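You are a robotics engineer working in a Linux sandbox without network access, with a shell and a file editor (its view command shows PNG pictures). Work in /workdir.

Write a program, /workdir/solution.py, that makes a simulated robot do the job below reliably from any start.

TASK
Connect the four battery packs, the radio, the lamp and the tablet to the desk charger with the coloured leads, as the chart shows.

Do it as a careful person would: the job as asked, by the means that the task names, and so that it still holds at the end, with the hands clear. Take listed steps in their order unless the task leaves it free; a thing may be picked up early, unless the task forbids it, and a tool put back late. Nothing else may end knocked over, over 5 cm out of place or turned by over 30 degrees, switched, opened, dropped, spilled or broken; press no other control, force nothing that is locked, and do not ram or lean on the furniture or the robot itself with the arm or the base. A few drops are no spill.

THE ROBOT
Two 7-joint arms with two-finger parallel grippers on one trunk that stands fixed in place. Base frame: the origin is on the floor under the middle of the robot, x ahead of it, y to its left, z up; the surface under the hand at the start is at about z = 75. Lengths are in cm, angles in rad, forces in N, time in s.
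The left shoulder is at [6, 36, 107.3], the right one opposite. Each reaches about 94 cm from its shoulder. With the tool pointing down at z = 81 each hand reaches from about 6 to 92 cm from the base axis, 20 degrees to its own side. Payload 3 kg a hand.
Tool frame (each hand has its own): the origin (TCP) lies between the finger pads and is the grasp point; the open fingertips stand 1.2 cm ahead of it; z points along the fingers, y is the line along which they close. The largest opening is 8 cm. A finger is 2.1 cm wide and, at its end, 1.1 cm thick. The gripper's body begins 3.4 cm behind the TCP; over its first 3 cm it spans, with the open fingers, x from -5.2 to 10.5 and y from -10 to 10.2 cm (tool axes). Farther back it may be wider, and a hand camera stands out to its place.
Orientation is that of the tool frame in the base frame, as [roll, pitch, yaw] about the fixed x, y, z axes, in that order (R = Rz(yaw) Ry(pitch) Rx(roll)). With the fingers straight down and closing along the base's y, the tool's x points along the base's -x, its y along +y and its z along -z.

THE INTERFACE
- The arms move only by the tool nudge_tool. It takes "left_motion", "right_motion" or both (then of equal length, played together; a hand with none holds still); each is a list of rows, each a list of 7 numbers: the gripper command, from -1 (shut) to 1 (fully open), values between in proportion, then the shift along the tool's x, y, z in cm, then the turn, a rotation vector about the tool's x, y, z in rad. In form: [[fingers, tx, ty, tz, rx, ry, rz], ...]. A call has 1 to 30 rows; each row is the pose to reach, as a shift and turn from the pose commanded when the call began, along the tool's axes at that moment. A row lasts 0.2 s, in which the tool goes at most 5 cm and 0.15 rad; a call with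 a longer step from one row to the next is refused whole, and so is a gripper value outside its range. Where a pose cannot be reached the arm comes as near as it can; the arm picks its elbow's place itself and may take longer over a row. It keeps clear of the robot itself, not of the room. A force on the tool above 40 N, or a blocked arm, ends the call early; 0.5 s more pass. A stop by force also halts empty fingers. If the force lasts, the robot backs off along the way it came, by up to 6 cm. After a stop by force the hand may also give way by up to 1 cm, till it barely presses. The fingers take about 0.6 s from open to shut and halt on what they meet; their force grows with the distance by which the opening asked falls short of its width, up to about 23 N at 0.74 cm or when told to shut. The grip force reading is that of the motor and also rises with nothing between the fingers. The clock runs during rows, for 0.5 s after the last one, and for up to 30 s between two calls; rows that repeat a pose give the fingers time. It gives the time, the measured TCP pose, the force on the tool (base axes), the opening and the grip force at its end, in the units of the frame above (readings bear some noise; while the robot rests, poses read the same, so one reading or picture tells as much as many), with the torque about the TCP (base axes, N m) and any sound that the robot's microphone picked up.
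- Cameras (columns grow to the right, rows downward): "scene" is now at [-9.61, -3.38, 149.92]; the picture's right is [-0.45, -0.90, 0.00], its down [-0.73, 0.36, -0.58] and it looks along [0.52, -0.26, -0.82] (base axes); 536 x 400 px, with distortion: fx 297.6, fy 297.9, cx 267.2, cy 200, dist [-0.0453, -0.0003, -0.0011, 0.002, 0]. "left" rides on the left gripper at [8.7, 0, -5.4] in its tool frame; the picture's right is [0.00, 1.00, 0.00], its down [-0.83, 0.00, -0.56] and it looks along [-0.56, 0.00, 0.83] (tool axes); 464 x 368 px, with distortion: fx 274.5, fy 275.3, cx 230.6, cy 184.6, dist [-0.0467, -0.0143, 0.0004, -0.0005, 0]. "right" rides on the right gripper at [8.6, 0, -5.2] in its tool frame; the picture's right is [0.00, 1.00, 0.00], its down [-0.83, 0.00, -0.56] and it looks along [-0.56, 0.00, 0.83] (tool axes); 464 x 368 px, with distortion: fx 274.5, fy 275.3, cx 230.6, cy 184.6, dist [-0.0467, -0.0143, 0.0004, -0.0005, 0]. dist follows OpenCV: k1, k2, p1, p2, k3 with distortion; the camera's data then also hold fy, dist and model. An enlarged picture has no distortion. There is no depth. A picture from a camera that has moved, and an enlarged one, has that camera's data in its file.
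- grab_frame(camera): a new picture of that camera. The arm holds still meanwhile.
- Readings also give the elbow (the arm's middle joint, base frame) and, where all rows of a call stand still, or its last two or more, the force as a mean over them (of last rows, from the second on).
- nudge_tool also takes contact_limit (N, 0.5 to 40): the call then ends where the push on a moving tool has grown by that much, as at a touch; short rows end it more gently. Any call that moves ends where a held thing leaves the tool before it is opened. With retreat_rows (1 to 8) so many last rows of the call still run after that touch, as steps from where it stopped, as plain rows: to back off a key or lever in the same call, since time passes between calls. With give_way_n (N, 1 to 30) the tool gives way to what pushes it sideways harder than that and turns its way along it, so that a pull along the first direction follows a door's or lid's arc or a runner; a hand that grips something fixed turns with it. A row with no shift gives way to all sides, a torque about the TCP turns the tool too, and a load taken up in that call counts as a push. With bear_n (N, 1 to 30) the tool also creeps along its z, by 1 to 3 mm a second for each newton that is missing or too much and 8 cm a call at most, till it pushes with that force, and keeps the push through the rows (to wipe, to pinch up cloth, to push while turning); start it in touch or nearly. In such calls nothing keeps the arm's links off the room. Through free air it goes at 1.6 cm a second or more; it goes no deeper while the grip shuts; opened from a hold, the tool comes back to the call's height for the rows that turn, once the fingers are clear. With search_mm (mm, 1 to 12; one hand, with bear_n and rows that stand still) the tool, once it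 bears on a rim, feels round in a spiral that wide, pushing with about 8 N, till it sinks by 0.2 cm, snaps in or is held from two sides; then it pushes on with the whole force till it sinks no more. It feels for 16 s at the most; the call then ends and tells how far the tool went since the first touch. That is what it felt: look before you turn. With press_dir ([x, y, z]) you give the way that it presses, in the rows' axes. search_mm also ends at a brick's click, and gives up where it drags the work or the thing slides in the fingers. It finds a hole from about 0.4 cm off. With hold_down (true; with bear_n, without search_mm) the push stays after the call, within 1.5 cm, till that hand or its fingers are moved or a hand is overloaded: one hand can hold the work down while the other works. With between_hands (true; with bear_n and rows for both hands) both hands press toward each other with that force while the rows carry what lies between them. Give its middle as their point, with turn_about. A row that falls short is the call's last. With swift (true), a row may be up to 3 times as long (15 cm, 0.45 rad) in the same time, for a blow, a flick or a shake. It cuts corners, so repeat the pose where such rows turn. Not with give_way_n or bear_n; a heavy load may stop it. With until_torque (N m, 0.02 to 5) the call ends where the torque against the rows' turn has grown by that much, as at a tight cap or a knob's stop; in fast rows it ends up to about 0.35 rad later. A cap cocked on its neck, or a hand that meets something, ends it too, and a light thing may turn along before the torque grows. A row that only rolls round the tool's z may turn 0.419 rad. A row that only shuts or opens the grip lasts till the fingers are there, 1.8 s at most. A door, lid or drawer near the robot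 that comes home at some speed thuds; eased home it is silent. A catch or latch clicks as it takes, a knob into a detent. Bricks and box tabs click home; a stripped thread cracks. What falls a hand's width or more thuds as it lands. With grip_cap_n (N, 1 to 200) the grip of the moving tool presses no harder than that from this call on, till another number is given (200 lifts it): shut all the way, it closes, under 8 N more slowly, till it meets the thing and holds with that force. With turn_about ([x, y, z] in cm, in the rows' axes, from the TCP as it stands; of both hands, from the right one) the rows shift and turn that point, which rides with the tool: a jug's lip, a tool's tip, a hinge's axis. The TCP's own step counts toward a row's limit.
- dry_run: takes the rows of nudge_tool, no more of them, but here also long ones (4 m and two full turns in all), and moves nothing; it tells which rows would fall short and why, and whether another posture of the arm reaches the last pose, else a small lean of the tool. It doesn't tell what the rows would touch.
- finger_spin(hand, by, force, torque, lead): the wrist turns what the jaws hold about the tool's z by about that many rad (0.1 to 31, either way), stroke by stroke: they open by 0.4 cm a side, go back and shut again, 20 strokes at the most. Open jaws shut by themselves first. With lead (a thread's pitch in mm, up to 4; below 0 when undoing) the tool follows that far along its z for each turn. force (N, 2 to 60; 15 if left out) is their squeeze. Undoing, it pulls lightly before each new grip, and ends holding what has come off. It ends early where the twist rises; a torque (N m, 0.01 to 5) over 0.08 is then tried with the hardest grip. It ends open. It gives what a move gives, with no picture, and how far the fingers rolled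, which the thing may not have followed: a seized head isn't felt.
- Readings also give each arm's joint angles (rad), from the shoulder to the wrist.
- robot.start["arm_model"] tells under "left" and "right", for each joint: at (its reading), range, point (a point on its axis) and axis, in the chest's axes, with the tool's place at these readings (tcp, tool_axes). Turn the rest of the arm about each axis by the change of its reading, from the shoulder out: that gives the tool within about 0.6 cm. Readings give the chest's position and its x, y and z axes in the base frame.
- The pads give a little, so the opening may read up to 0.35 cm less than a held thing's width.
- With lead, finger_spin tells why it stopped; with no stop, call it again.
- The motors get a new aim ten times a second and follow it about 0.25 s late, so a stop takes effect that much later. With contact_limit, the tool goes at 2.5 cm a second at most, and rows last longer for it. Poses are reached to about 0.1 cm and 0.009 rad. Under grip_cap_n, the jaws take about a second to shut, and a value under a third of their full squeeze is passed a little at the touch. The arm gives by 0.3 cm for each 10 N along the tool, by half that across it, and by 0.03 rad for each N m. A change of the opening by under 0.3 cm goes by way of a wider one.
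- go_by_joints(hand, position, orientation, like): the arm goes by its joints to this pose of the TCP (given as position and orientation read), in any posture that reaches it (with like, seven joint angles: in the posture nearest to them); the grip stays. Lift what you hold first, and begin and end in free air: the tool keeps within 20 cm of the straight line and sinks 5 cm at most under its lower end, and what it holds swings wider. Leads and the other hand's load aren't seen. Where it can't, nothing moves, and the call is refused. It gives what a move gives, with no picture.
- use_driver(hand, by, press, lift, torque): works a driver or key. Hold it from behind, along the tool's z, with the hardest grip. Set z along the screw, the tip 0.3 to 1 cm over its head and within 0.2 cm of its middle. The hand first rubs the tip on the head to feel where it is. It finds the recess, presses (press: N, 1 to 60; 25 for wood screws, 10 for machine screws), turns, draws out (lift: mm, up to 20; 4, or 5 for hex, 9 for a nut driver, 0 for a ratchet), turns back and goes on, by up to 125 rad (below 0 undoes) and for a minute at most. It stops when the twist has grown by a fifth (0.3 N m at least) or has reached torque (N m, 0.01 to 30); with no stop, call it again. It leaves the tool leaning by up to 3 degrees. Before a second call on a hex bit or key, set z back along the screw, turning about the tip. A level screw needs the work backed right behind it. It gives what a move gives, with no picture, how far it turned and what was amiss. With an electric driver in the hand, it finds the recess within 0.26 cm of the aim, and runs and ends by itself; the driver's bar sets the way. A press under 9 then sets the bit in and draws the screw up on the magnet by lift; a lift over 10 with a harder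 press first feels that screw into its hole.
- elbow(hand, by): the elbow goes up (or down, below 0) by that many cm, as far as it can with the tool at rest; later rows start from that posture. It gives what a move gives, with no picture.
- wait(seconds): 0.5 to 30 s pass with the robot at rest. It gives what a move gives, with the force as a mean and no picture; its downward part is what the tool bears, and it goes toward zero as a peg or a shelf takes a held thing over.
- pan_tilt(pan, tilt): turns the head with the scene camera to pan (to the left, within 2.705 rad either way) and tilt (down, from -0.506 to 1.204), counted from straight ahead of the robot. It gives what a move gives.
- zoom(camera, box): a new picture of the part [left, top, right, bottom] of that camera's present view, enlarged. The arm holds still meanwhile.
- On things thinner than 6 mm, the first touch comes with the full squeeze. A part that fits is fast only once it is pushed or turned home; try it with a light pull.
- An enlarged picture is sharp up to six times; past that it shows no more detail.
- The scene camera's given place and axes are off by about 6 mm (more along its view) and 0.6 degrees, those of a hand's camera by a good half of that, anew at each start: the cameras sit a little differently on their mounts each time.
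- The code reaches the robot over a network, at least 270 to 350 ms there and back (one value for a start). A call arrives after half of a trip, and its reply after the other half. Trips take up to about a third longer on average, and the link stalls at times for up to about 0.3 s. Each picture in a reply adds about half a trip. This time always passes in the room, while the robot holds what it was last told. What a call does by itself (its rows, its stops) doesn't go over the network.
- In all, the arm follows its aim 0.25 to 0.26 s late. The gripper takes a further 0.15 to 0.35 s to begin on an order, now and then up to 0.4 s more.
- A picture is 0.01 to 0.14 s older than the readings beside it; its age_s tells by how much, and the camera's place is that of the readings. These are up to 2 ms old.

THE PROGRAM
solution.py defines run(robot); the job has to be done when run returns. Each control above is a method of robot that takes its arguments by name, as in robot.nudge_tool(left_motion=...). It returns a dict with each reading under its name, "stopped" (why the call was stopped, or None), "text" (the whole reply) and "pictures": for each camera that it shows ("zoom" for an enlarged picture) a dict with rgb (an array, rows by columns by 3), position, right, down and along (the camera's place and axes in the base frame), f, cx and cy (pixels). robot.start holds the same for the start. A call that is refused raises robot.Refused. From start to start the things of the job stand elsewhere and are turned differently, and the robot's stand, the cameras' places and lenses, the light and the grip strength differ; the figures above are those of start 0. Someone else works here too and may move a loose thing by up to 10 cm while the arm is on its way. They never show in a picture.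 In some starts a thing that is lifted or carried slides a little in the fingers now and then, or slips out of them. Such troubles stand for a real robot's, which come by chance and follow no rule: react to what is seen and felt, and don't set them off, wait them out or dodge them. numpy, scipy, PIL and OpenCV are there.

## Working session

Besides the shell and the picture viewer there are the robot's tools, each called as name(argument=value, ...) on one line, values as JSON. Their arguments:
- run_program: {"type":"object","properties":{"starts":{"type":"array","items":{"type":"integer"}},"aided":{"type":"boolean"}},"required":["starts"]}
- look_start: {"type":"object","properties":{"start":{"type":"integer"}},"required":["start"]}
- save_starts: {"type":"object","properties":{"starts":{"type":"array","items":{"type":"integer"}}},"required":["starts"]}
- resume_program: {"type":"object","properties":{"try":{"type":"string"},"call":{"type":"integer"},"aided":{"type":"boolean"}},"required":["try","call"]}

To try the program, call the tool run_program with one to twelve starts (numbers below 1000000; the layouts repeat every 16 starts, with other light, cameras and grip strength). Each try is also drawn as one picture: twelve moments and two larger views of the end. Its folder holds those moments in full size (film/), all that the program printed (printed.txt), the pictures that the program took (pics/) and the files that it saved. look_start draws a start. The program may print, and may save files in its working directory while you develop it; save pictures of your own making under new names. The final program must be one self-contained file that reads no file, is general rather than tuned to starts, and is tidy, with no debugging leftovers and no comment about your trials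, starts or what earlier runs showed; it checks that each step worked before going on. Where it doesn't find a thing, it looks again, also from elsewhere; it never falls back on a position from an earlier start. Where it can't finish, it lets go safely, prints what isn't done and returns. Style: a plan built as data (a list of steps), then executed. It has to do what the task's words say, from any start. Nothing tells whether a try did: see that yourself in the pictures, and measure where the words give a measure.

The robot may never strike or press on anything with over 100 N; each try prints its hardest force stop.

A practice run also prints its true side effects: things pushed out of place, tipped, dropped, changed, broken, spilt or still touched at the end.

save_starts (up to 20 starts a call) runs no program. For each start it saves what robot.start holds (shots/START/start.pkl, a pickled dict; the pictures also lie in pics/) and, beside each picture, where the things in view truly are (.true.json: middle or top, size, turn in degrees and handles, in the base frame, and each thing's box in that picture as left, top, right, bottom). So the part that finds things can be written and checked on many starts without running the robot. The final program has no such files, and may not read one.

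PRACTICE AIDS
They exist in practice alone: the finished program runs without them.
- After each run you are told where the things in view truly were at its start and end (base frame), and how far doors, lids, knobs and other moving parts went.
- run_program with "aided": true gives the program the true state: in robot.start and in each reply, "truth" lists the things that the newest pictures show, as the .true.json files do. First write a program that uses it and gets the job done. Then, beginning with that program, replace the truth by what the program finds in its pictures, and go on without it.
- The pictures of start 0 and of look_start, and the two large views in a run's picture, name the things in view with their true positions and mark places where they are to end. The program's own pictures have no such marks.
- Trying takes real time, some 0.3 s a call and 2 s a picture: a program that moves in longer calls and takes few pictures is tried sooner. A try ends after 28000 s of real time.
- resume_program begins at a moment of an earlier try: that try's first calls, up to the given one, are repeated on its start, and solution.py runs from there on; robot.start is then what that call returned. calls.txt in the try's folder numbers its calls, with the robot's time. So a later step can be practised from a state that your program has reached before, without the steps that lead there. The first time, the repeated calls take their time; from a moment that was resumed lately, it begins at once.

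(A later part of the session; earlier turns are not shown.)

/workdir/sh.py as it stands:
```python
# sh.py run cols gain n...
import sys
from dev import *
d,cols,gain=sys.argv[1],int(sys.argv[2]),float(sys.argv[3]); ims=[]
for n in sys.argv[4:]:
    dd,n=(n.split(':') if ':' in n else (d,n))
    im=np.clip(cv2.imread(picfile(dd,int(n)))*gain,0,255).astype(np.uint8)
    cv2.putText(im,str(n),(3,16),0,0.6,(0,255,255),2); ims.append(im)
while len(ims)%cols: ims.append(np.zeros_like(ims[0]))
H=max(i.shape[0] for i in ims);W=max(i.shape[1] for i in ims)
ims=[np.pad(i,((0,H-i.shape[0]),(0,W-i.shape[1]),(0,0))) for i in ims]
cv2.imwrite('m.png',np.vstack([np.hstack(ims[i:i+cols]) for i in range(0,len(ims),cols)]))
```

```bash
cd /workdir && cat src/00_head.py src/02_const.py src/04_poses.py src/05_arm.py src/06_hand.py; cat tr.sh ev.sh mv.sh build.py ed.py
```

```text
"""Connects the packs, the radio, the lamp and the tablet to the desk charger, as the chart shows.

The right hand's camera finds the sockets, reads the chart and finds the plugs. The plan is a list of
steps, one for each plug. Lengths are in cm, angles in rad, and places are in the base frame.
"""

import contextlib
import functools
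import itertools
import re
from collections import namedtuple

import cv2
import numpy as np
from scipy import ndimage
from scipy.optimize import least_squares
from scipy.sparse.csgraph import dijkstra
from scipy.spatial import cKDTree
from scipy.spatial.transform import Rotation
import pickle, time, traceback, sys  #DBG
np.set_printoptions(precision=2, suppress=True, linewidth=200)  #DBG
PICS = []; LIMIT = 2600  #DBG
def log(*a):  #DBG
    with open("log.txt", "a") as f: print(*a, file=f)  #DBG
def keep(name, thing):  #DBG
    with open(name + ".pkl", "wb") as f: pickle.dump(thing, f)  #DBG
def log_picture(v):  #DBG
    PICS.append(({k: x for k, x in v.picture.items() if k != "rgb"}, v.mount, v.hidden)); keep("pics", PICS)  #DBG
    log("    PIC", len(PICS) - 1, traceback.extract_stack()[-3].name)  #DBG
def log_move(h, options):  #DBG
    r = h.reply; s = h.side; h.calls = getattr(h, "calls", 0) + 1  #DBG
    who = [f.name for f in traceback.extract_stack()[:-2] if f.name not in ("move", "shift", "play", "follow", "travel", "<genexpr>", "grip")][-1]  #DBG
    if r["time_s"] > LIMIT: log("ABORT"); raise SystemExit  #DBG
    extra = [l[:200] for l in r["text"].split("\n") if not l.startswith(("left_", "right_", "chest", "head ", "head_", "time_s", "stopped in", "stops so")) and "allow a turn" not in l]  #DBG
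    e = Rotation.from_matrix(h.rotation @ np.diag([-1., 1, -1])).as_euler("ZXY") * [1, -1, -1]  #DBG
    log(f"    {r['time_s']:.0f}s {who}", h.position, e, "err", h.position - h.aim[0], "F", h.force.round(1).tolist(), "w", h.width, "q", np.round(r[s + "_joint angles"], 1).tolist(), (r["stopped"] or "")[:110], extra or "")  #DBG
PORTS = ("port 1", "port 2", "port 3", "port 4", "port A", "port B", "port C")
DEVICES = ("pack 1", "pack 2", "pack 3", "pack 4", "radio", "lamp", "tablet")
PLUG_FOR = {**dict.fromkeys(PORTS[:4] + DEVICES[:4], "round"),
            **dict.fromkeys(PORTS[4:], "flat"), **dict.fromkeys(DEVICES[4:], "small")}
TABLE = 75.0
FORWARD, LEFT, UP = np.eye(3)


class Trouble(Exception):
    """Something didn't work out as it should."""


class Awkward(Trouble):
    """The arm has no safe way to a pose."""
# ---------------------------------------------------------------- poses

CAMERA_IN_TOOL = np.array([8.65, 0.0, -5.3])
CAMERA_AXES_IN_TOOL = np.array([[0, 1, 0], [-0.827, 0, -0.5625], [-0.5625, 0, 0.827]]).T
PAD_HALF_WIDTH, PAD_REACH, FINGER_THICKNESS = 1.05, 1.2, 1.2


def grid(xs, ys, zs):
    """All points with these coordinates; an argument that is a single number gives no axis."""
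    return np.squeeze(np.stack(np.meshgrid(xs, ys, zs, indexing="ij"), -1))


def turning(axis, angle):
    """The rotation matrices for these angles about a coordinate axis."""
    matrix = np.zeros(np.shape(angle) + (3, 3))
    first, second = (axis + 1) % 3, (axis + 2) % 3
    matrix[..., axis, axis] = 1
    matrix[..., first, first] = matrix[..., second, second] = np.cos(angle)
    matrix[..., second, first], matrix[..., first, second] = np.sin(angle), -np.sin(angle)
    return matrix


def attitude(yaw=0.0, pitch=0.0, roll=0.0):
    """Fingers down, pointing forward by `pitch` and to the right by `roll`, the camera facing `yaw`."""
    return turning(2, yaw) @ turning(0, -roll) @ turning(1, np.pi - pitch)


def heading(yaw):
    return np.stack([np.cos(yaw), np.sin(yaw), np.zeros_like(yaw)], -1)


def angle_between(first, second):
    return Rotation.from_matrix(first.T @ second).magnitude()


def poses_along(start, waypoints, step):
    """Poses on straight lines through waypoints, each a position or a (position, rotation) pair."""
    poses = [start]
    for waypoint in waypoints:
        origin, axes = poses[-1]
        end, rotation = waypoint if isinstance(waypoint, tuple) else (waypoint, axes)
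        shift, turn = np.asarray(end, float) - origin, Rotation.from_matrix(axes.T @ rotation).as_rotvec()
        count = int(max(1, np.ceil(np.linalg.norm(shift) / step), np.ceil(np.linalg.norm(turn) / 0.1)))
        poses += [(origin + shift * k, axes @ Rotation.from_rotvec(turn * k).as_matrix())
                  for k in np.arange(1, count + 1) / count]
    return poses[1:]


def pose_to_see(target, distance, rotation):
    """The hand's pose from which its camera has the target in the picture's middle."""
    return target - rotation @ (CAMERA_IN_TOOL + distance * CAMERA_AXES_IN_TOOL[:, 2]), rotation
# ---------------------------------------------------------------- arm

JOINT_MARGINS = np.array([0.6, 0.5, 0.6, 0.2, 0.45, 0.35, 0.45])
EASY_POSTURE, WRIST = np.array([0.8, 0.3, -0.8, 2.3, 0.4, 0.8, -0.3]), 5
SWING_STEP, SWING_STEPS = 0.15, 24


class Arm:
    """Foresees the arm's postures, many at once; like the robot, it moves the joints as little as it can."""

    def __init__(self, start, side):
        model, chest = start["arm_model"][side], np.array(start["chest axes"], float)
        self.zero, self.ends = np.array(model["at"], float), np.array(model["range"], float)
        self.points = np.array([*model["point"], model["tcp"]], float) @ chest + start["chest position"]
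        self.axes, self.tool = np.array(model["axis"], float) @ chest, (np.array(model["tool_axes"], float) @ chest).T
        self.ends[WRIST, 0] = 0.0  # the hand would flip over if the wrist passed through straight
        self.wall = -np.inf

    def frames(self, postures):
        """The joints' points and axes, and the tool's position and rotation."""
        point, rotation = np.tile(self.points[0], (len(postures), 1)), np.tile(np.eye(3), (len(postures), 1, 1))
        points, axes = [], []
        for link, axis, angle in zip(np.diff(self.points, axis=0), self.axes, (postures - self.zero).T[..., None, None]):
            points.append(point)
            axes.append(rotation @ axis)
            cross = np.cross(np.eye(3), axis)
            rotation = rotation @ (np.eye(3) + np.sin(angle) * cross + (1 - np.cos(angle)) * cross @ cross)
            point = point + rotation @ link
        return np.stack(points, 1), np.stack(axes, 1), point, rotation @ self.tool

    def toward(self, postures, position, rotation, drift=0.0):
        """One step of the joints toward a pose; `drift` is followed as far as it leaves the tool at rest."""
        points, axes, tool, tool_axes = self.frames(postures)
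        rates = np.concatenate([np.cross(axes, tool[:, None] - points) / 30, axes], -1)
        error = np.c_[(position - tool) / 30, np.cross(tool_axes, rotation, axis=-2).sum(-1) / 2]
        error -= ((drift + np.zeros_like(postures))[:, None] @ rates)[:, 0]
        step = rates @ np.linalg.solve(rates.transpose(0, 2, 1) @ rates + 1e-5 * np.eye(6), error[..., None])
        return postures + drift + np.clip(step[..., 0], -0.5, 0.5)

    def track(self, postures, poses):
        """The postures along the poses."""
        way = []
        for pose in poses:
            postures = self.toward(self.toward(postures, *pose), *pose)
            way.append(postures)
        return np.array(way)

    def slack(self, postures):
        """1 or more for a posture well clear of the wall, the trunk and the joints' ends, 0 where it meets one."""
        flat = postures.reshape(-1, 7)
        points, axes = self.frames(flat)[:2]
        wrist = points[:, 5] + np.multiply.outer((-1, 7), axes[:, 5])
        return np.min([(points[:, 3, 1] - 6 * np.abs(axes[:, 3, 1]) - 7 - self.wall) / 6,
                       (wrist[..., 1].min(0) - 7 - self.wall) / 3,
                       (np.linalg.norm((wrist - points[:, 0])[..., :2], axis=-1).min(0) - 21) / 5,
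                       (np.minimum(flat - self.ends[:, 0], self.ends[:, 1] - flat) / JOINT_MARGINS).min(1)],
                      0).reshape(postures.shape[:-1])

    def swings(self, posture):
        """The postures with the same pose of the tool, in a row with this one in its middle."""
        points, axes, tool, tool_axes = self.frames(posture[None])
        free = np.linalg.svd(np.c_[np.cross(axes[0], tool - points[0]), axes[0]])[0][:, -1]
        rows, drift = [np.array([posture, posture])], np.array([-free, free])
        for _ in range(SWING_STEPS):
            drift = SWING_STEP * drift / np.linalg.norm(drift, axis=1, keepdims=True)
            rows.append(self.toward(self.toward(rows[-1], tool, tool_axes, drift), tool, tool_axes))
            drift = rows[-1] - rows[-2]
        rows = np.array(rows)
        return np.r_[rows[:0:-1, 0], rows[:, 1]]

    def best_swing(self, posture, poses):
        """The postures by which to swing the elbow before going through the poses, and the least slack on the way."""
        slack = self.slack(self.track(posture[None], poses)).min()
        if slack > 1:
            return [], slack
        row = self.swings(posture)
        there = self.slack(row)
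        there = np.where(there >= min(0.5, there[SWING_STEPS] - 0.05), np.inf, there - 0.5)
        there = np.r_[np.minimum.accumulate(there[SWING_STEPS::-1])[:0:-1], np.minimum.accumulate(there[SWING_STEPS:])]
        slack = np.minimum(there, ndimage.minimum_filter(self.slack(self.track(row, poses)).min(0), 3))
        steps = np.arange(len(row)) - SWING_STEPS
        best = np.argmax(np.minimum(slack, 1.3) - 0.012 * np.abs(steps) + 0.1 * (steps == 0))
        count = int(np.ceil(abs(steps[best]) / 3))
        return row[np.linspace(SWING_STEPS, best, count + 1)[1:].round().astype(int)], slack[best]

    def easy_posture(self, pose, near):
        """A posture with slack for this pose, not farther than need be from another one."""
        start = [part[0] for part in self.frames(EASY_POSTURE[None])[2:]]
        row = self.swings(self.track(EASY_POSTURE[None], poses_along(start, [pose], 3.0))[-1, 0])
        return row[np.argmax(np.minimum(self.slack(row), 1) - 0.1 * np.linalg.norm(row - near, axis=1))]
# ---------------------------------------------------------------- hand

class Hand:
    """One arm, moved by poses in the base frame."""

    def __init__(self, robot, side):
        self.robot, self.side, self.arm = robot, side, Arm(robot.start, side)
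        self.mount = np.zeros(6)
        self.take(robot.start)
        self.aim = self.position, self.rotation
        self.opening = self.width if self.width > 2 else 0.0
        self.sounds, self.heard_pop = [], False

    def take(self, reply):
        self.reply = reply
        self.position = np.array(reply[self.side + "_position"], float)
        self.rotation = Rotation.from_euler("xyz", reply[self.side + "_orientation"]).as_matrix()
        self.width = reply[self.side + "_grip_width"]
        self.force = np.array(reply[self.side + "_contact_force"], float)
        self.joints = np.array(reply[self.side + "_joint angles"], float)

    def order(self, control, **arguments):
        try:
            self.take(control(**arguments))
        except self.robot.Refused as refusal:
            raise Awkward(str(refusal)) from refusal
        self.sounds += re.findall(r"\w+", " ".join(re.findall(r"heard: (.*)", self.reply["text"])))
        self.heard_pop |= "pop" in self.sounds

    def play(self, poses, **options):
        """One call through the given poses; true if it ran to its end."""
        start, axes = self.aim
        rows = [[min(1.0, self.opening / 4 - 1), *map(float, axes.T @ (position - start)),
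                 *map(float, Rotation.from_matrix(axes.T @ rotation).as_rotvec())] for position, rotation in poses]
        self.order(self.robot.nudge_tool, **{self.side + "_motion": rows}, **options)
        self.aim = poses[-1]
        log_move(self, options)  #DBG
        astray = np.linalg.norm(self.position - self.aim[0]) > 0.6 or angle_between(self.rotation, self.aim[1]) > 0.05
        if self.reply["stopped"] or astray or "search_mm" in options:
            self.aim = self.position, self.rotation
        return not (self.reply["stopped"] or astray)

    def follow(self, poses, opening=None, rest=1, **options):
        """Goes through the poses and stays at the last one for `rest` rows; true if it got there."""
        if opening is not None:
            self.opening = float(opening)
        poses = poses + poses[-1:] * rest
        self.sounds = []
        return all(self.play(poses[first:first + 30], **options) for first in range(0, len(poses), 30))

    def move(self, *waypoints, step=3.0, **options):
        return self.follow(poses_along(self.aim, waypoints, step), **options)

    def reach(self, clear, *waypoints, step=3.0, then=(), **options):
        """Moves to `clear` and on through the waypoints; at `clear` it swings the elbow if they, or `then`, call for it."""
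        first = poses_along(self.aim, [clear], step)
        poses = poses_along(first[-1], waypoints, step)
        swing, slack = self.arm.best_swing(self.arm.track(self.joints[None], first)[-1, 0], poses + poses_along(poses[-1], then, 3.0))
        if len(swing) or slack < 1: log("    swing", len(swing), round(float(slack), 2), poses[-1][0])  #DBG
        if slack < 0.2:
            raise Awkward("the arm can't get there clear of the wall and of itself")
        if len(swing):
            if not self.follow(first, **options):
                return False
            for posture in swing:
                self.go_by_joints(self.aim, posture)
            first = []
        return self.follow(first + poses, **options)

    def go_by_joints(self, pose, posture):
        self.order(self.robot.go_by_joints, hand=self.side, position=pose[0].tolist(), like=posture.tolist(),
                   orientation=Rotation.from_matrix(pose[1]).as_euler("xyz").tolist())
        log_move(self, {})  #DBG
        self.aim = (self.position, self.rotation) if self.reply["stopped"] else pose

    def shift(self, by, **options):
        return self.move(self.aim[0] + np.asarray(by, float), **options)

    def settle(self, goal=None, **options):
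        """Makes up for the little that the hand is off the pose it was sent to, while going on to `goal` if given."""
        (position, rotation), self.aim = self.aim, (self.position, self.rotation)
        return self.move((position if goal is None else goal, rotation), rest=2, **options)

    def grip(self, opening):
        self.move(self.aim[0], opening=opening, rest=4)

    def fingers(self):
        """The corners of both pads and both fingers' shanks, in the base frame."""
        inner = self.width / 2
        pad = grid([-1.1, 1.1], [inner, inner + 1.45], [-1.3, 1.25]).reshape(-1, 3)
        shank = np.r_[grid([-1.1, 1.1], [inner + 0.5, inner + 1.5], 0).reshape(-1, 3),
                      grid([-1.3, 1.3], [inner + 0.5, inner + 4.2], -3.5).reshape(-1, 3)]
        return [self.position + (part * (1, side, 1)) @ self.rotation.T for part in (pad, shank) for side in (1, -1)]

    def picture(self, target=None, span=None):
        """A picture from the hand's camera: all of it, or enlarged to `span` cm around a target."""
        if target is None:
            picture = self.robot.grab_frame(camera=self.side)["pictures"][self.side]
        else:
            lens = self.robot.start["pictures"][self.side]
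            size = np.array(lens["rgb"].shape[1::-1], float)
            seen = ((target - self.position) @ self.rotation - CAMERA_IN_TOOL) @ CAMERA_AXES_IN_TOOL
            half = size / 2 * np.clip(span * lens["f"] / seen[2] / size[0], 1 / 6, 1)
            middle = np.clip(seen[:2] / seen[2] * lens["f"] + (lens["cx"], lens["cy"]), half, size - half)
            box = [int(edge) for edge in (*(middle - half), *(middle + half))]
            picture = self.robot.zoom(camera=self.side, box=box)["pictures"]["zoom"]
        view = View(picture, self.mount, self.fingers())
        log_picture(view)  #DBG
        return view
#!/bin/bash
# tr.sh run : trouble summary per start
for d in runs/$1_start*; do echo "== ${d#runs/}: $(grep -c DONE $d/log.txt) done, $(grep -c 'STEP slide' $d/log.txt) parks; $(awk '/^STEP/{st=$2" "$3" "$4} /^TROUBLE|^CAUGHT|^UNTWIST|^FREE|^TOPPLE|^MAKE WAY|^UNWIND|^GAVE|heard: pop|leant|blocked/{s=$0; if (s ~ /heard: pop/) s="POP"; gsub(/TROUBLE |the /,"",s); if (st!=last) printf "\n   %d %s: ", NR, st; last=st; printf "%s; ", substr(s,1,26)}' $d/log.txt | cut -c1-${2:-330})"; done
#!/bin/bash
# ev.sh run_start from to : events without moves
sed -n "$2,$3p" runs/$1/log.txt | grep -vE "^ +[0-9]+s |cand|swing|touch off|PIC|CHECK|second look|held |patch|pushed" | sed 's/ \+/ /g; s/ypr \[ \?\([-0-9.]*\) [^]]*\]/y\1/g' | cut -c1-${4:-200}
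#!/bin/bash
# mv.sh run_start from to : events with moves, short
sed -n "$2,$3p" runs/$1/log.txt | grep -vE "cand|touch off" | sed 's/ \+/ /g; s/err \[[^]]*\]//; s/stopped in row.*/STOP/; s/ypr \[ \?\([-0-9.]*\) [^]]*\]/y\1/g' | cut -c1-${4:-170}
import sys,glob,re
"""build.py [final] [extra files]: concatenate src/*.py into solution.py"""
final='final' in sys.argv
files=sorted(glob.glob('src/*.py'))+[a for a in sys.argv[1:] if a.endswith('.py')]
txt='\n\n\n'.join(open(f).read().strip('\n') for f in files)+'\n'
if final:
    txt='\n'.join(l for l in txt.split('\n') if not l.rstrip().endswith('#DBG'))
    txt=re.sub(r'\n{4,}','\n\n\n',txt)
open('solution.py','w').write(txt); compile(txt,'solution.py','exec'); print(txt.count('\n'),'lines')
def sub(f,*pairs):
    f='/workdir/src/'+f; s=open(f).read()
    for a,b in zip(pairs[::2],pairs[1::2]):
        assert s.count(a)==1,(f,a,s.count(a)); s=s.replace(a,b)
    open(f,'w').write(s)
def between(f,a,b,new):
    f='/workdir/src/'+f; s=open(f).read(); assert s.count(a)==1,(a,s.count(a)); i=s.index(a); j=s.index(b,i+1) if b else len(s)
    open(f,'w').write(s[:i]+new+s[j:])
```

```bash
cd /workdir && ./tr.sh 031 260 && python t37.py 031
```

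```text
== 031_start150: 14 done, 4 parks; 
   522 deliver pack 3: plug needs a better grip; 
== 031_start151: 14 done, 6 parks; 
   388 slide_back pack 4: MAKE WAY pack 3 2.5; 
   977 deliver tablet green: plug needs a better grip; 
== 031_start157: 14 done, 9 parks; 
   454 slide_back port C: MAKE WAY pack 1 1.9; 
   706 deliver pack 2: MAKE WAY pack 4 5.8; 
   725 slide_back pack 4: FREE; 
   904 deliver pack 3: plug lies out of hand's re; 
   1089 deliver lamp orange: plug lies out of hand's re; 
== 031_start172: 14 done, 4 parks; 
   343 slide_back port C: MAKE WAY pack 3 2.0; 
   543 deliver pack 3: fingers don't hold it alon; 
   1013 deliver tablet green: CAUGHT; CAUGHT; lead or hand caught on som; 
== 031_start175: 14 done, 7 parks; 
   660 deliver pack 4: FREE; CAUGHT; FREE; CAUGHT; lead or hand caught on som; FREE; CAUGHT; FREE; CAUGHT; lead or hand caught on som; FREE; 
   985 deliver lamp orange: MAKE WAY port C 2.6; 
   1145 deliver tablet green: CAUGHT; CAUGHT; lead or hand caught on som; 
== 031_start184: 14 done, 7 parks; 
   764 deliver port 1: plug lies out of hand's re; in drag something is under; FREE; plug needs a better grip; plug needs a better grip; FREE; 
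   1020 deliver pack 2: plug needs a better grip; 
== 031_start188: 14 done, 6 parks; 
   335 slide_back port C: MAKE WAY pack 3 2.0; 
   364 slide_back pack 3: arm can't get there clear ; arm can't get there clear ; arm can't get there clear ; 
== 031_start189: 15 done, 13 parks; 
   450 slide_back port C: MAKE WAY pack 1 1.8; 
   504 deliver port B: plug needs a better grip; 
   602 deliver radio purple: plug needs a better grip; 
   779 deliver lamp orange: plug lies out of hand's re; 
   1009 deliver tablet green: MAKE WAY pack 3 1.9; 
   1027 slide_back pack 3: FREE; lead or hand caught on som; FREE; lead or hand caught on som; FREE; MAKE WAY pack 4 3.8; 
   1110 slide_back pack 4: FREE; 
   1183 deliver pack 1: fingers don't hold it alon; CAUGHT; CAUGHT; lead or hand caught on som; CAUGHT; CAUGHT; lead or hand caught on som; CAUGHT; CAUGHT; lead or hand caught on som; CAUGHT; CAUGHT; lead or hand caught on som; CAUGHT; CAUGHT; lead or hand cau
   1714 deliver port 4: plug didn't snap in; FREE; 
== 031_start190: 14 done, 10 parks; 
   459 slide_back pack 1: MAKE WAY port 2 3.7; 
   548 deliver pack 3: MAKE WAY port 2 4.6; 
   712 deliver pack 2: CAUGHT; CAUGHT; lead or hand caught on som; MAKE WAY port 2 6.3; 
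   791 slide_back port 2: FREE; 
== 031_start191: 14 done, 8 parks; 
   895 deliver lamp orange: MAKE WAY port C 6.2; 
   913 slide_back port C: FREE; 
   972 deliver radio purple: MAKE WAY tablet 2.3; 
   992 slide_back tablet green: FREE; 
   1111 deliver tablet green: arm can't get there clear ; UNTWIST; plug stands on its side; UNTWIST; plug stands on its side; 
== 031_start192: 14 done, 8 parks; 
   417 slide_back pack 3: MAKE WAY pack 4 2.0; 
   678 deliver tablet green: MAKE WAY port 3 1.7; 
== 031_start193: 15 done, 18 parks; 
   409 slide_back port 3: MAKE WAY pack 4 8.6; 
   502 deliver port 1: MAKE WAY pack 4 3.5; 
   863 deliver pack 3: fingers don't hold it alon; something is under fingers; 
   1089 deliver port 3: MAKE WAY tablet 2.2; 
   1106 slide_back tablet green: FREE; lead or hand caught on som; lead or hand caught on som; lead or hand caught on som; 
   1225 deliver lamp orange: MAKE WAY tablet 1.6; 
   1245 slide_back tablet green: lead or hand caught on som; lead or hand caught on som; POP; lead or hand caught on som; 
   1485 slide_back port A: MAKE WAY port A 2.3; lead or hand caught on som; lead or hand caught on som; 
   1729 deliver port A: plug lies out of hand's re; 
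031_150:41 del pack 3 red thr 1.4 dep 6.1 plug 
031_151:42 del pack 4 yellow thr 10.6 dep -0.5 DONE 
031_157:54 sli pack 4 yellow thr 0.0 dep 7.6 FREE
031_157:68 del pack 3 red thr 1.9 dep 3.9 plug 
031_172:41 del pack 3 red thr 2.3 dep 2.6 finge
031_172:44 del pack 3 red thr 7.4 dep 5.8 DONE 
031_172:83 del tablet green thr 0.0 dep 1.0 CAUGH,CAUGH,lead 
031_175:49 del pack 4 yellow thr 2.3 dep 1.9 FREE,CAUGH,FREE,CAUGH,lead 
031_175:51 del pack 4 yellow thr 2.1 dep 2.8 FREE,CAUGH,FREE,CAUGH,lead 
031_175:53 del pack 4 yellow thr 2.3 dep 3.5 FREE,DONE 
031_175:89 del tablet green thr 7.4 dep 3.2 CAUGH,CAUGH,lead 
031_175:91 del tablet green thr 11.7 dep 4.2 DONE 
031_184:65 del port 1 black thr 0.0 dep 1.2 FREE,plug 
031_184:71 del port 1 black thr 0.0 dep 9.0 FREE,DONE 
031_184:79 del pack 2 black thr 12.9 dep -0.0 DONE 
031_189:79 sli pack 3 red thr 2.9 dep 3.6 FREE,lead 
031_189:81 sli pack 3 red thr 2.9 dep 3.8 FREE,lead 
031_189:83 sli pack 3 red thr 2.8 dep 3.5 FREE
031_189:85 sli pack 4 yellow thr 0.0 dep 5.6 FREE
031_189:91 del pack 1 blue thr 2.4 dep 3.4 finge
031_189:93 del pack 1 blue thr 5.1 dep 5.9 CAUGH,CAUGH,lead 
031_189:95 del pack 1 blue thr 4.5 dep 5.5 CAUGH,CAUGH,lead 
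031_189:97 del pack 1 blue thr 3.5 dep 4.7 CAUGH,CAUGH,lead 
031_189:99 del pack 1 blue thr 3.1 dep 3.9 CAUGH,CAUGH,lead 
031_189:101 del pack 1 blue thr 3.2 dep 3.5 CAUGH,CAUGH,lead 
031_189:136 del port 4 red thr 0.0 dep 5.8 FREE,DONE 
031_190:51 del pack 2 black thr 2.8 dep 3.7 CAUGH,CAUGH,lead 
031_190:53 del pack 2 black thr 3.2 dep 3.7 DONE 
031_190:57 sli port 2 blue thr 0.0 dep 4.9 FREE
031_191:73 sli port C green thr 0.0 dep 2.9 FREE
031_191:79 sli tablet green thr 0.0 dep 3.7 FREE
031_191:81 del port B purple thr 11.7 dep 0.4 DONE 
031_191:85 del port C green thr 13.0 dep 0.7 DONE 
031_193:65 del pack 3 red thr 1.2 dep 3.4 somet
031_193:80 sli tablet green thr 0.0 dep 1.2 FREE,lead 
031_193:82 sli tablet green thr 0.0 dep -4.8 lead 
031_193:84 sli tablet green thr 1.9 dep -6.6 lead 
031_193:90 sli tablet green thr 1.8 dep -6.5 lead 
031_193:92 sli tablet green thr 2.0 dep -inf lead 
031_193:94 sli tablet green thr 2.1 dep -inf lead 
031_193:107 sli port A orange thr 12.9 dep 7.2 
031_193:113 sli port A orange thr 5.9 dep 2.3 lead 
031_193:115 sli port A orange thr 4.2 dep -inf lead 
031_193:117 sli port A orange thr 4.6 dep -inf 
031_193:123 del radio purple thr 3.1 dep -inf DONE 
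031_193:132 del tablet green thr 12.7 dep -inf DONE 
196
```

```bash
cd /workdir && cat mos.py | head -30; python mos.py 3 031_start193:80,82,84,90,94,113 && ./ev.sh 031_start193 1089 1330 150
```

```text
# mos.py run:a,b,c run:a,b,c ... -> rectified mosaics
from dev import *
ims=[]
for arg in sys.argv[2:]:
    d,ns=arg.split(':'); mount,sock=pickle.load(open(f'runs/{d}/desk.pkl','rb')); desk=Desk(sock)
    g=grid(np.arange(desk.face+3,desk.face-36,-.12),np.arange(desk.edge+3,desk.edge+3-88,-.12),desk.top+.3)
    best=np.full(g.shape[:2],1e9); out=np.zeros(g.shape[:2]+(3,),np.float32)
    for n in ns.split(','):
        v=V(d,int(n)); im,seen=v.sample(g); bl=v.sample(g,v.mask_of(v.hidden[:4]))[0]
        dist=np.abs(g[...,1]-v.position[1])+1e3*(bl>0)+1e10*~seen
        im=im*170/np.percentile(v.rgb,75)
        out[dist<best]=im[dist<best]; best=np.minimum(best,dist)
    im=np.clip(out,0,255).astype(np.uint8)[...,::-1].copy()
    cv2.putText(im,arg,(3,16),0,0.5,(0,255,255),2); ims.append(im)
cols=int(sys.argv[1])
while len(ims)%cols: ims.append(np.zeros_like(ims[0]))
H=min(i.shape[0] for i in ims);W=min(i.shape[1] for i in ims)
cv2.imwrite('m.png',np.vstack([np.hstack([i[:H,:W] for i in ims[i:i+cols]]) for i in range(0,len(ims),cols)]))
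MAKE WAY tablet 2.2
STEP slide_back tablet green misses 0
 found {'tablet': green small [ 40.78 -42.37 75.51] y-0.34 m0.96}
 grasp green small [ 40.78 -42.37 75.51] y-0.34 m0.96 ([0.0, 0.0, 0.0, 1.85, 0.45, 1.2, 0.0], 0.95)
 grasp green small [ 40.79 -42.37 75.49] y-0.35 m0.94 ([0.0, 0.0, 0.0, 1.85, 0.45, 1.2, 0.0], 0.96)
FREE
 spot [ 37.53 -46.1 75.06] from [ 39.7 -41.99 75.51]
TROUBLE the lead or the hand caught on something
STEP slide_back tablet green misses 0
 found {'tablet': green small [ 41.83 -45.07 75.51] y-0.3 m0.96}
 grasp green small [ 41.83 -45.07 75.51] y-0.3 m0.96 ([0.0, 0.0, 0.0, 1.85, 0.45, 1.2, 0.0], 0.95)
 grasp green small [ 41.83 -45.07 75.48] y-0.3 m0.93 ([0.0, 0.0, 0.0, 1.85, 0.45, 1.2, 0.0], 0.95)
 spot [ 36.03 -47.1 75.06] from [ 40.73 -44.73 75.51]
TROUBLE the lead or the hand caught on something
STEP slide_back tablet green misses 0
 found {'tablet': green small [ 41.63 -45.96 75.5 ] y-0.38 m0.91}
 grasp green small [ 41.63 -45.96 75.5 ] y-0.38 m0.91 ([0.0, 0.55, 0.0, 1.0, 0.0, 1.2, 0.0], 5.36)
 grasp green small [ 41.63 -45.95 75.47] y-0.37 m0.91 ([0.0, 0.55, 0.0, 1.0, 0.0, 1.2, 0.0], 5.79)
 spot [ 36.03 -47.1 75.06] from [ 40.56 -45.54 75.5 ]
TROUBLE the lead or the hand caught on something
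STEP deliver lamp orange misses 0
 found {'port A': orange flat [ 45.45 -45.36 75.53] y0.52 m0.93, 'lamp': orange small [ 47.84 -49.4 75.54] y0.51 m0.94}
 grasp orange small [ 47.84 -49.4 75.54] y0.51 m0.94 ([0.0, 0.55, 0.0, 2.05, 0.0, 1.2, 0.0], 0.66)
 grasp orange small [ 47.84 -49.39 75.47] y0.51 m0.91 ([0.0, 0.55, 0.0, 2.05, 0.0, 1.2, 0.0], 0.66)
 grasp orange flat [ 45.45 -45.36 75.54] y0.52 m0.00 ([0.0, 0.0, 0.0, 1.85, 0.45, 1.2, 0.0], 1.08)
DONE lamp
 found {'port C': green flat [ 42.4 -27.3 75.5] y0.53 m0.94, 'tablet': green small [ 41.28 -46.06 75.51] y-0.39 m0.82}
MAKE WAY tablet 1.6
STEP slide_back tablet green misses 0
 found {'tablet': green small [ 41.51 -46.19 75.5 ] y-0.42 m0.90}
 grasp green small [ 41.51 -46.19 75.5 ] y-0.42 m0.90 ([0.0, -0.3, 0.0, 2.3, 0.0, 1.2, 0.0], 5.78)
 grasp green small [ 41.5 -46.18 75.46] y-0.41 m0.90 ([0.0, -0.3, 0.0, 2.3, 0.0, 1.2, 0.0], 5.58)
 spot [ 41.03 -51.1 75.06] from [ 40.46 -45.72 75.51]
TROUBLE the lead or the hand caught on something
STEP slide_back tablet green misses 0
 found {'tablet': green small [ 43.32 -50.07 75.5 ] y-0.4 m0.92}
 grasp green small [ 43.32 -50.07 75.5 ] y-0.4 m0.92 ([0.0, 0.48, -0.08, 1.0, 0.0, 2.0, -0.6], 3.62)
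 grasp green small [ 43.31 -50.07 75.49] y-0.4 m0.91 ([0.0, 0.48, -0.08, 1.0, 0.0, 2.0, -0.6], 3.62)
 spot [ 42.03 -53.1 75.06] from [ 42.26 -49.62 75.5 ]
TROUBLE the lead or the hand caught on something
STEP slide_back tablet green misses 0
 found {'tablet': green small [ 43.91 -51.18 75.5 ] y-0.5 m0.89}
 grasp green small [ 43.91 -51.18 75.5 ] y-0.5 m0.89 ([0.0, 0.55, 0.0, 1.0, 0.0, 2.0, -0.6], 5.93)
 grasp green small [ 43.91 -51.18 75.48] y-0.5 m0.89 ([0.0, 0.48, 0.0, 1.0, 0.0, 2.0, 0.6], 6.09)
 spot [ 41.53 -54.1 75.06] from [ 42.9 -50.63 75.5 ]
TROUBLE the lead or the hand caught on something
```

View /workdir/m.png

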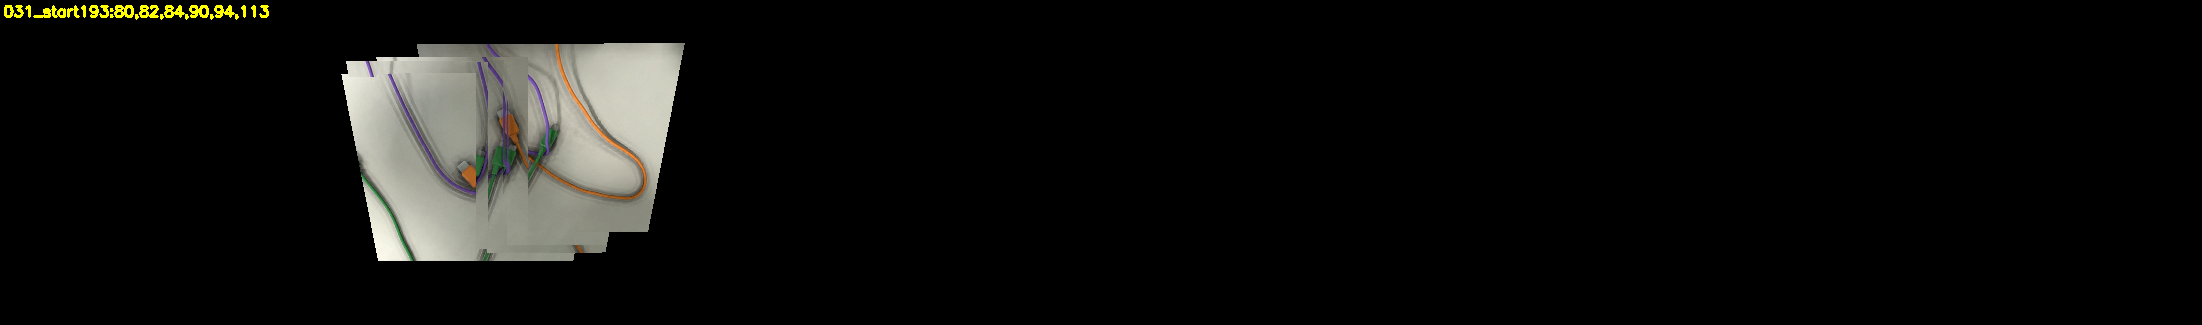

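```bash
cd /workdir && python sh.py 031_start193 4 1.0 80 82 84 90 92 94 113 115
```

```text
(no output)
```

View /workdir/m.png

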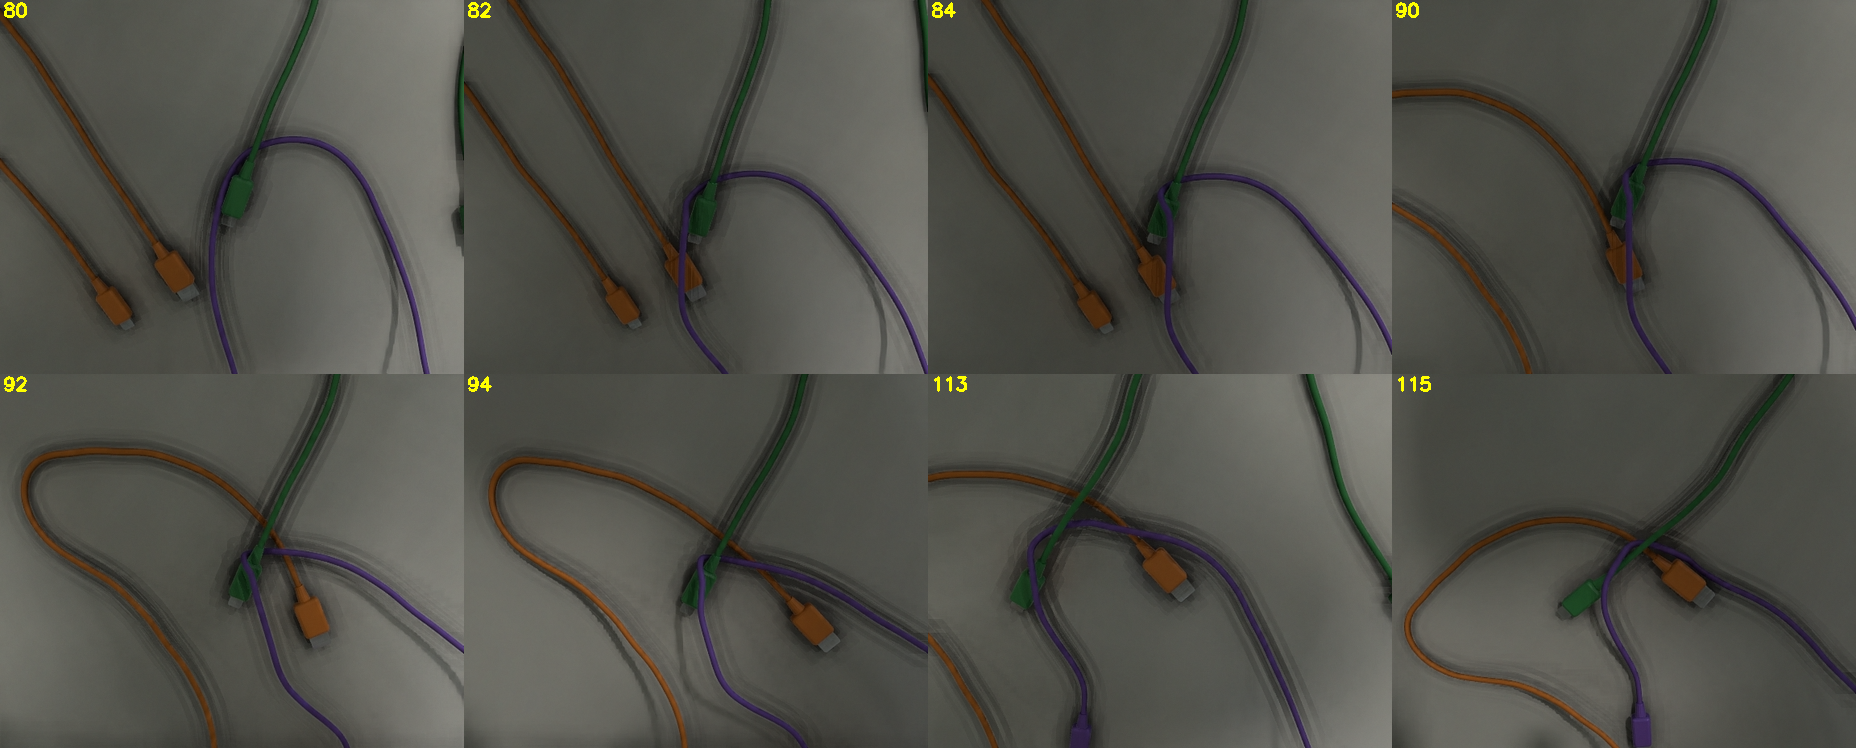

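```bash
cd /workdir && ./mv.sh 031_start193 1106 1180 125
```

```text
FREE
 1186s reach [ 39.04 -41.68 83.08] [ 0. 0. -0.1]  F [0.9, 0.3, -0.5] w 1.18 q [1.5, 0.6, -1.5, 2.8, 1.0, 0.7, -0.9] 
 1190s reach [ 43.16 -41.71 82.99] [ 0.01 0. -0.1 ]  F [0.4, -0.8, 0.5] w 1.18 q [1.4, 0.6, -1.3, 2.7, 1.0, 0.7, -0.8] 
 1194s reach [ 43.23 -41.55 90.07] [0.01 0. 0.11]  F [0.5, 0.0, 0.2] w 1.18 q [1.8, 0.6, -1.8, 2.8, 1.0, 0.7, -0.9] STOP
 1196s free_lead [ 42.92 -41.83 83.07] [-0. 0.01 -0.1 ]  F [0.0, -0.1, -0.2] w 1.18 q [1.4, 0.6, -1.3, 2.7, 1.0, 0.7, -0.8] 
 spot [ 37.53 -46.1 75.06] from [ 39.7 -41.99 75.51]
 1200s reach [ 38.69 -44.83 79.73] [ 0. -0. -0.02]  F [0.8, 0.7, -0.3] w 1.18 q [1.2, 0.5, -1.2, 2.8, 1.2, 0.5, -1.1] STOP
TROUBLE the lead or the hand caught on something
 swing 2 1.08 [ 37.33 -45.6 78.77]
 1203s reach [ 38.81 -44.86 81.91] [ 0. -0. -0.02]  F [2.5, -0.2, -0.7] w 1.18 q [1.3, 0.5, -1.3, 2.8, 1.1, 0.5, -1.0] STOP
 1207s lower [ 38.75 -44.82 77.43] [ 0. -0. -0.02]  F [2.8, -0.2, 1.1] w 1.18 q [1.0, 0.6, -1.0, 2.7, 1.3, 0.5, -1.2] STOP
 1209s let_go [ 38.63 -44.86 77.45] [-0.01 -0. -0.02]  F [0.3, 0.1, 0.8] w 2.11 q [1.0, 0.6, -1.0, 2.7, 1.3, 0.5, -1.2] 
 1211s let_go [ 38.66 -44.85 79.58] [-0.01 -0. -0.02]  F [-0.3, 0.4, -0.1] w 2.11 q [1.2, 0.5, -1.1, 2.8, 1.2, 0.5, -1.1] 
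STEP slide_back tablet green misses 0
 1212s look_down [ 38.72 -44.84 83.03] [-0.01 -0. -0.02]  F [-0.7, -0.2, 0.3] w 2.11 q [1.4, 0.4, -1.4, 2.8, 1.0, 0.5, -1.0] 
 1216s reach [ 41.7 -44.64 91.76] [-0. 0. -0.25]  F [0.0, -0.1, -0.3] w 8.02 q [1.6, 0.6, -1.8, 2.6, 0.6, 1.1, -0.7] 
 PIC 82 look
 found {'tablet': green small [ 41.83 -45.07 75.51] y-0.3 m0.96}
 grasp green small [ 41.83 -45.07 75.51] y-0.3 m0.96 ([0.0, 0.0, 0.0, 1.85, 0.45, 1.2, 0.0], 0.95)
 1220s reach [ 40.04 -44.5 81.34] [-0.31 0. 0. ]  F [1.0, 0.0, 0.8] w 2.5 q [1.3, 0.5, -1.3, 2.8, 1.2, 0.5, -0.8] 
 PIC 83 look
 second look green small [ 41.83 -45.07 75.48] y-0.3 m0.93 green small [ 41.83 -45.07 75.43] y-0.29 m0.94
 grasp green small [ 41.83 -45.07 75.48] y-0.3 m0.93 ([0.0, 0.0, 0.0, 1.85, 0.45, 1.2, 0.0], 0.95)
 1223s close_on [ 40.08 -44.52 78.22] [-0.31 0. 0. ]  F [-0.3, -1.2, -0.8] w 2.5 q [1.1, 0.6, -1.0, 2.7, 1.3, 0.5, -0.9] 
 1226s settle [ 40.1 -44.47 76.89] [-0.3 -0. 0. ]  F [0.4, 0.1, 0.2] w 2.5 q [1.0, 0.6, -1.0, 2.7, 1.4, 0.5, -0.9] 
 1227s settle [ 40.07 -44.59 76.78] [-0.29 -0. 0. ]  F [0.5, -0.1, 0.4] w 2.5 q [1.0, 0.6, -1.0, 2.7, 1.4, 0.5, -0.9] 
 1229s close_on [ 40.07 -44.59 76.78] [-0.29 -0. -0. ]  F [-0.3, 0.3, 0.2] w 1.22 q [1.0, 0.6, -1.0, 2.7, 1.4, 0.5, -0.9] 
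 1231s pick [ 39.93 -44.58 78.54] [-0.29 -0. 0. ]  F [0.1, -0.4, -0.8] w 1.2 q [1.1, 0.5, -1.1, 2.7, 1.3, 0.5, -0.9] 
 spot [ 36.03 -47.1 75.06] from [ 40.73 -44.73 75.51]
 1233s reach [ 38.53 -45.43 78.44] [-0.2 -0. 0.01]  F [2.6, 0.9, -0.5] w 1.19 q [1.1, 0.5, -1.1, 2.7, 1.4, 0.5, -1.0] STOP
TROUBLE the lead or the hand caught on something
 swing 3 0.83 [ 35.33 -47.1 78.8 ]
 1236s reach [ 38.63 -45.31 82.05] [-0.2 -0. 0.01]  F [3.0, 0.2, -0.9] w 1.19 q [1.3, 0.4, -1.3, 2.8, 1.1, 0.5, -0.9] STOP
 1241s lower [ 38.64 -45.33 76.8 ] [-0.2 -0. 0.01]  F [1.3, 1.2, 1.5] w 1.17 q [1.0, 0.6, -0.9, 2.7, 1.4, 0.4, -1.1] STOP
 1243s let_go [ 38.64 -45.33 76.8 ] [-0.2 -0. 0.01]  F [0.0, 0.6, 0.6] w 2.09 q [1.0, 0.6, -0.9, 2.7, 1.4, 0.4, -1.1] 
 1245s let_go [ 38.67 -45.38 78.96] [-0.2 -0. 0.01]  F [-0.5, -0.7, -0.8] w 2.09 q [1.1, 0.5, -1.1, 2.8, 1.3, 0.4, -1.0] 
STEP slide_back tablet green misses 0
 1247s look_down [ 38.68 -45.25 83.04] [-0.2 -0. 0.01]  F [0.1, 0.1, 0.9] w 2.09 q [1.4, 0.4, -1.4, 2.8, 1.0, 0.5, -0.8] 
 1250s reach [ 41.43 -45.39 91.74] [-0. 0. -0.25]  F [-0.2, 0.9, -0.2] w 7.98 q [1.6, 0.6, -1.8, 2.6, 0.6, 1.0, -0.7] 
 PIC 84 look
 found {'tablet': green small [ 41.63 -45.96 75.5 ] y-0.38 m0.91}
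 grasp green small [ 41.63 -45.96 75.5 ] y-0.38 m0.91 ([0.0, 0.55, 0.0, 1.0, 0.0, 1.2, 0.0], 5.36)
 swing 2 0.62 [ 40.7 -45.59 81.23]
 1254s reach [ 41.43 -45.39 91.73] [-0. 0. -0.25]  F [0.2, 0.0, -0.7] w 2.53 q [1.6, 0.6, -1.8, 2.6, 0.6, 1.0, -0.7] 
 1256s reach [ 41.6 -45.46 91.81] [-0. 0. -0.25]  F [0.0, 1.0, -1.1] w 2.53 q [1.5, 0.8, -1.7, 2.6, 0.7, 1.1, -0.8] 
 1257s reach [ 41.63 -45.46 91.81] [-0. 0. -0.25]  F [0.2, -0.2, 0.6] w 2.53 q [1.5, 0.9, -1.7, 2.6, 0.9, 1.2, -0.9] 
 1260s reach [ 40.56 -45.54 81.21] [-0.38 0. 0.55]  F [0.2, 0.9, 0.0] w 2.53 q [1.6, 1.0, -1.2, 2.8, 2.4, 0.7, -1.3] 
 PIC 85 look
 second look green small [ 41.63 -45.95 75.47] y-0.37 m0.91 green small [ 41.62 -45.95 75.45] y-0.37 m0.90
 grasp green small [ 41.63 -45.95 75.47] y-0.37 m0.91 ([0.0, 0.55, 0.0, 1.0, 0.0, 1.2, 0.0], 5.79)
 1263s close_on [ 40.77 -45.63 78.21] [-0.38 -0. 0.55]  F [-0.1, -0.2, -0.8] w 2.53 q [1.5, 1.1, -1.1, 2.8, 2.5, 0.7, -1.3] 
 1266s settle [ 40.69 -45.55 76.77] [-0.37 -0. 0.55]  F [0.0, -0.3, -0.1] w 2.53 q [1.5, 1.1, -1.1, 2.8, 2.6, 0.7, -1.4] 
 1268s close_on [ 40.69 -45.56 76.78] [-0.37 -0. 0.55]  F [0.2, -0.6, -0.4] w 1.15 q [1.5, 1.1, -1.1, 2.8, 2.6, 0.7, -1.4] 
 1270s pick [ 40.66 -45.58 78.5 ] [-0.37 -0. 0.55]  F [0.4, -0.3, 0.2] w 1.15 q [1.5, 1.1, -1.1, 2.8, 2.5, 0.7, -1.3] 
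 spot [ 36.03 -47.1 75.06] from [ 40.56 -45.54 75.5 ]
 swing 2 0.37 [ 35.33 -47.1 78.4 ]
 1272s reach [ 40.66 -45.59 78.49] [-0.37 -0. 0.55]  F [0.4, -0.1, 0.5] w 1.15 q [1.5, 1.1, -1.1, 2.8, 2.5, 0.7, -1.3] 
 1273s reach [ 40.66 -45.55 78.48] [-0.37 -0. 0.55]  F [0.5, -0.1, 0.1] w 1.15 q [1.4, 0.9, -1.1, 2.8, 2.5, 0.6, -1.5] 
 1274s reach [ 40.64 -45.58 78.52] [-0.37 -0. 0.55]  F [0.2, 0.1, 0.0] w 1.15 q [1.3, 0.7, -1.1, 2.7, 2.6, 0.5, -1.8] 
 1276s reach [ 39.72 -45.9 78.46] [-0.3 -0. 0.53]  F [-0.1, 0.5, 0.3] w 1.15 q [1.3, 0.7, -1.1, 2.8, 2.6, 0.5, -1.8] STOP
TROUBLE the lead or the hand caught on something
 swing 1 0.84 [ 39.72 -45.9 83.06]
 1279s reach [ 39.8 -45.76 82.87] [-0.3 -0. 0.53]  F [1.4, 1.1, -0.9] w 1.15 q [1.4, 0.6, -1.3, 2.8, 2.4, 0.4, -1.8] STOP
 1285s lower [ 39.71 -45.73 76.73] [-0.3 -0. 0.53]  F [-0.6, 0.8, 0.9] w 1.15 q [1.2, 0.8, -1.0, 2.8, 2.6, 0.6, -1.8] STOP
 1287s let_go [ 39.71 -45.73 76.73] [-0.3 -0. 0.53]  F [-0.2, -0.7, -0.6] w 2.06 q [1.2, 0.8, -1.0, 2.8, 2.6, 0.6, -1.8] 
 1289s let_go [ 39.71 -45.79 78.97] [-0.3 -0. 0.53]  F [0.2, 0.8, -0.8] w 2.06 q [1.3, 0.7, -1.1, 2.8, 2.5, 0.5, -1.8] 
STEP deliver lamp orange misses 0
 1291s look_down [ 39.72 -45.73 83.01] [-0.3 -0. 0.53]  F [0.8, 0.8, -0.3] w 2.06 q [1.5, 0.6, -1.3, 2.8, 2.4, 0.4, -1.8] 
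```

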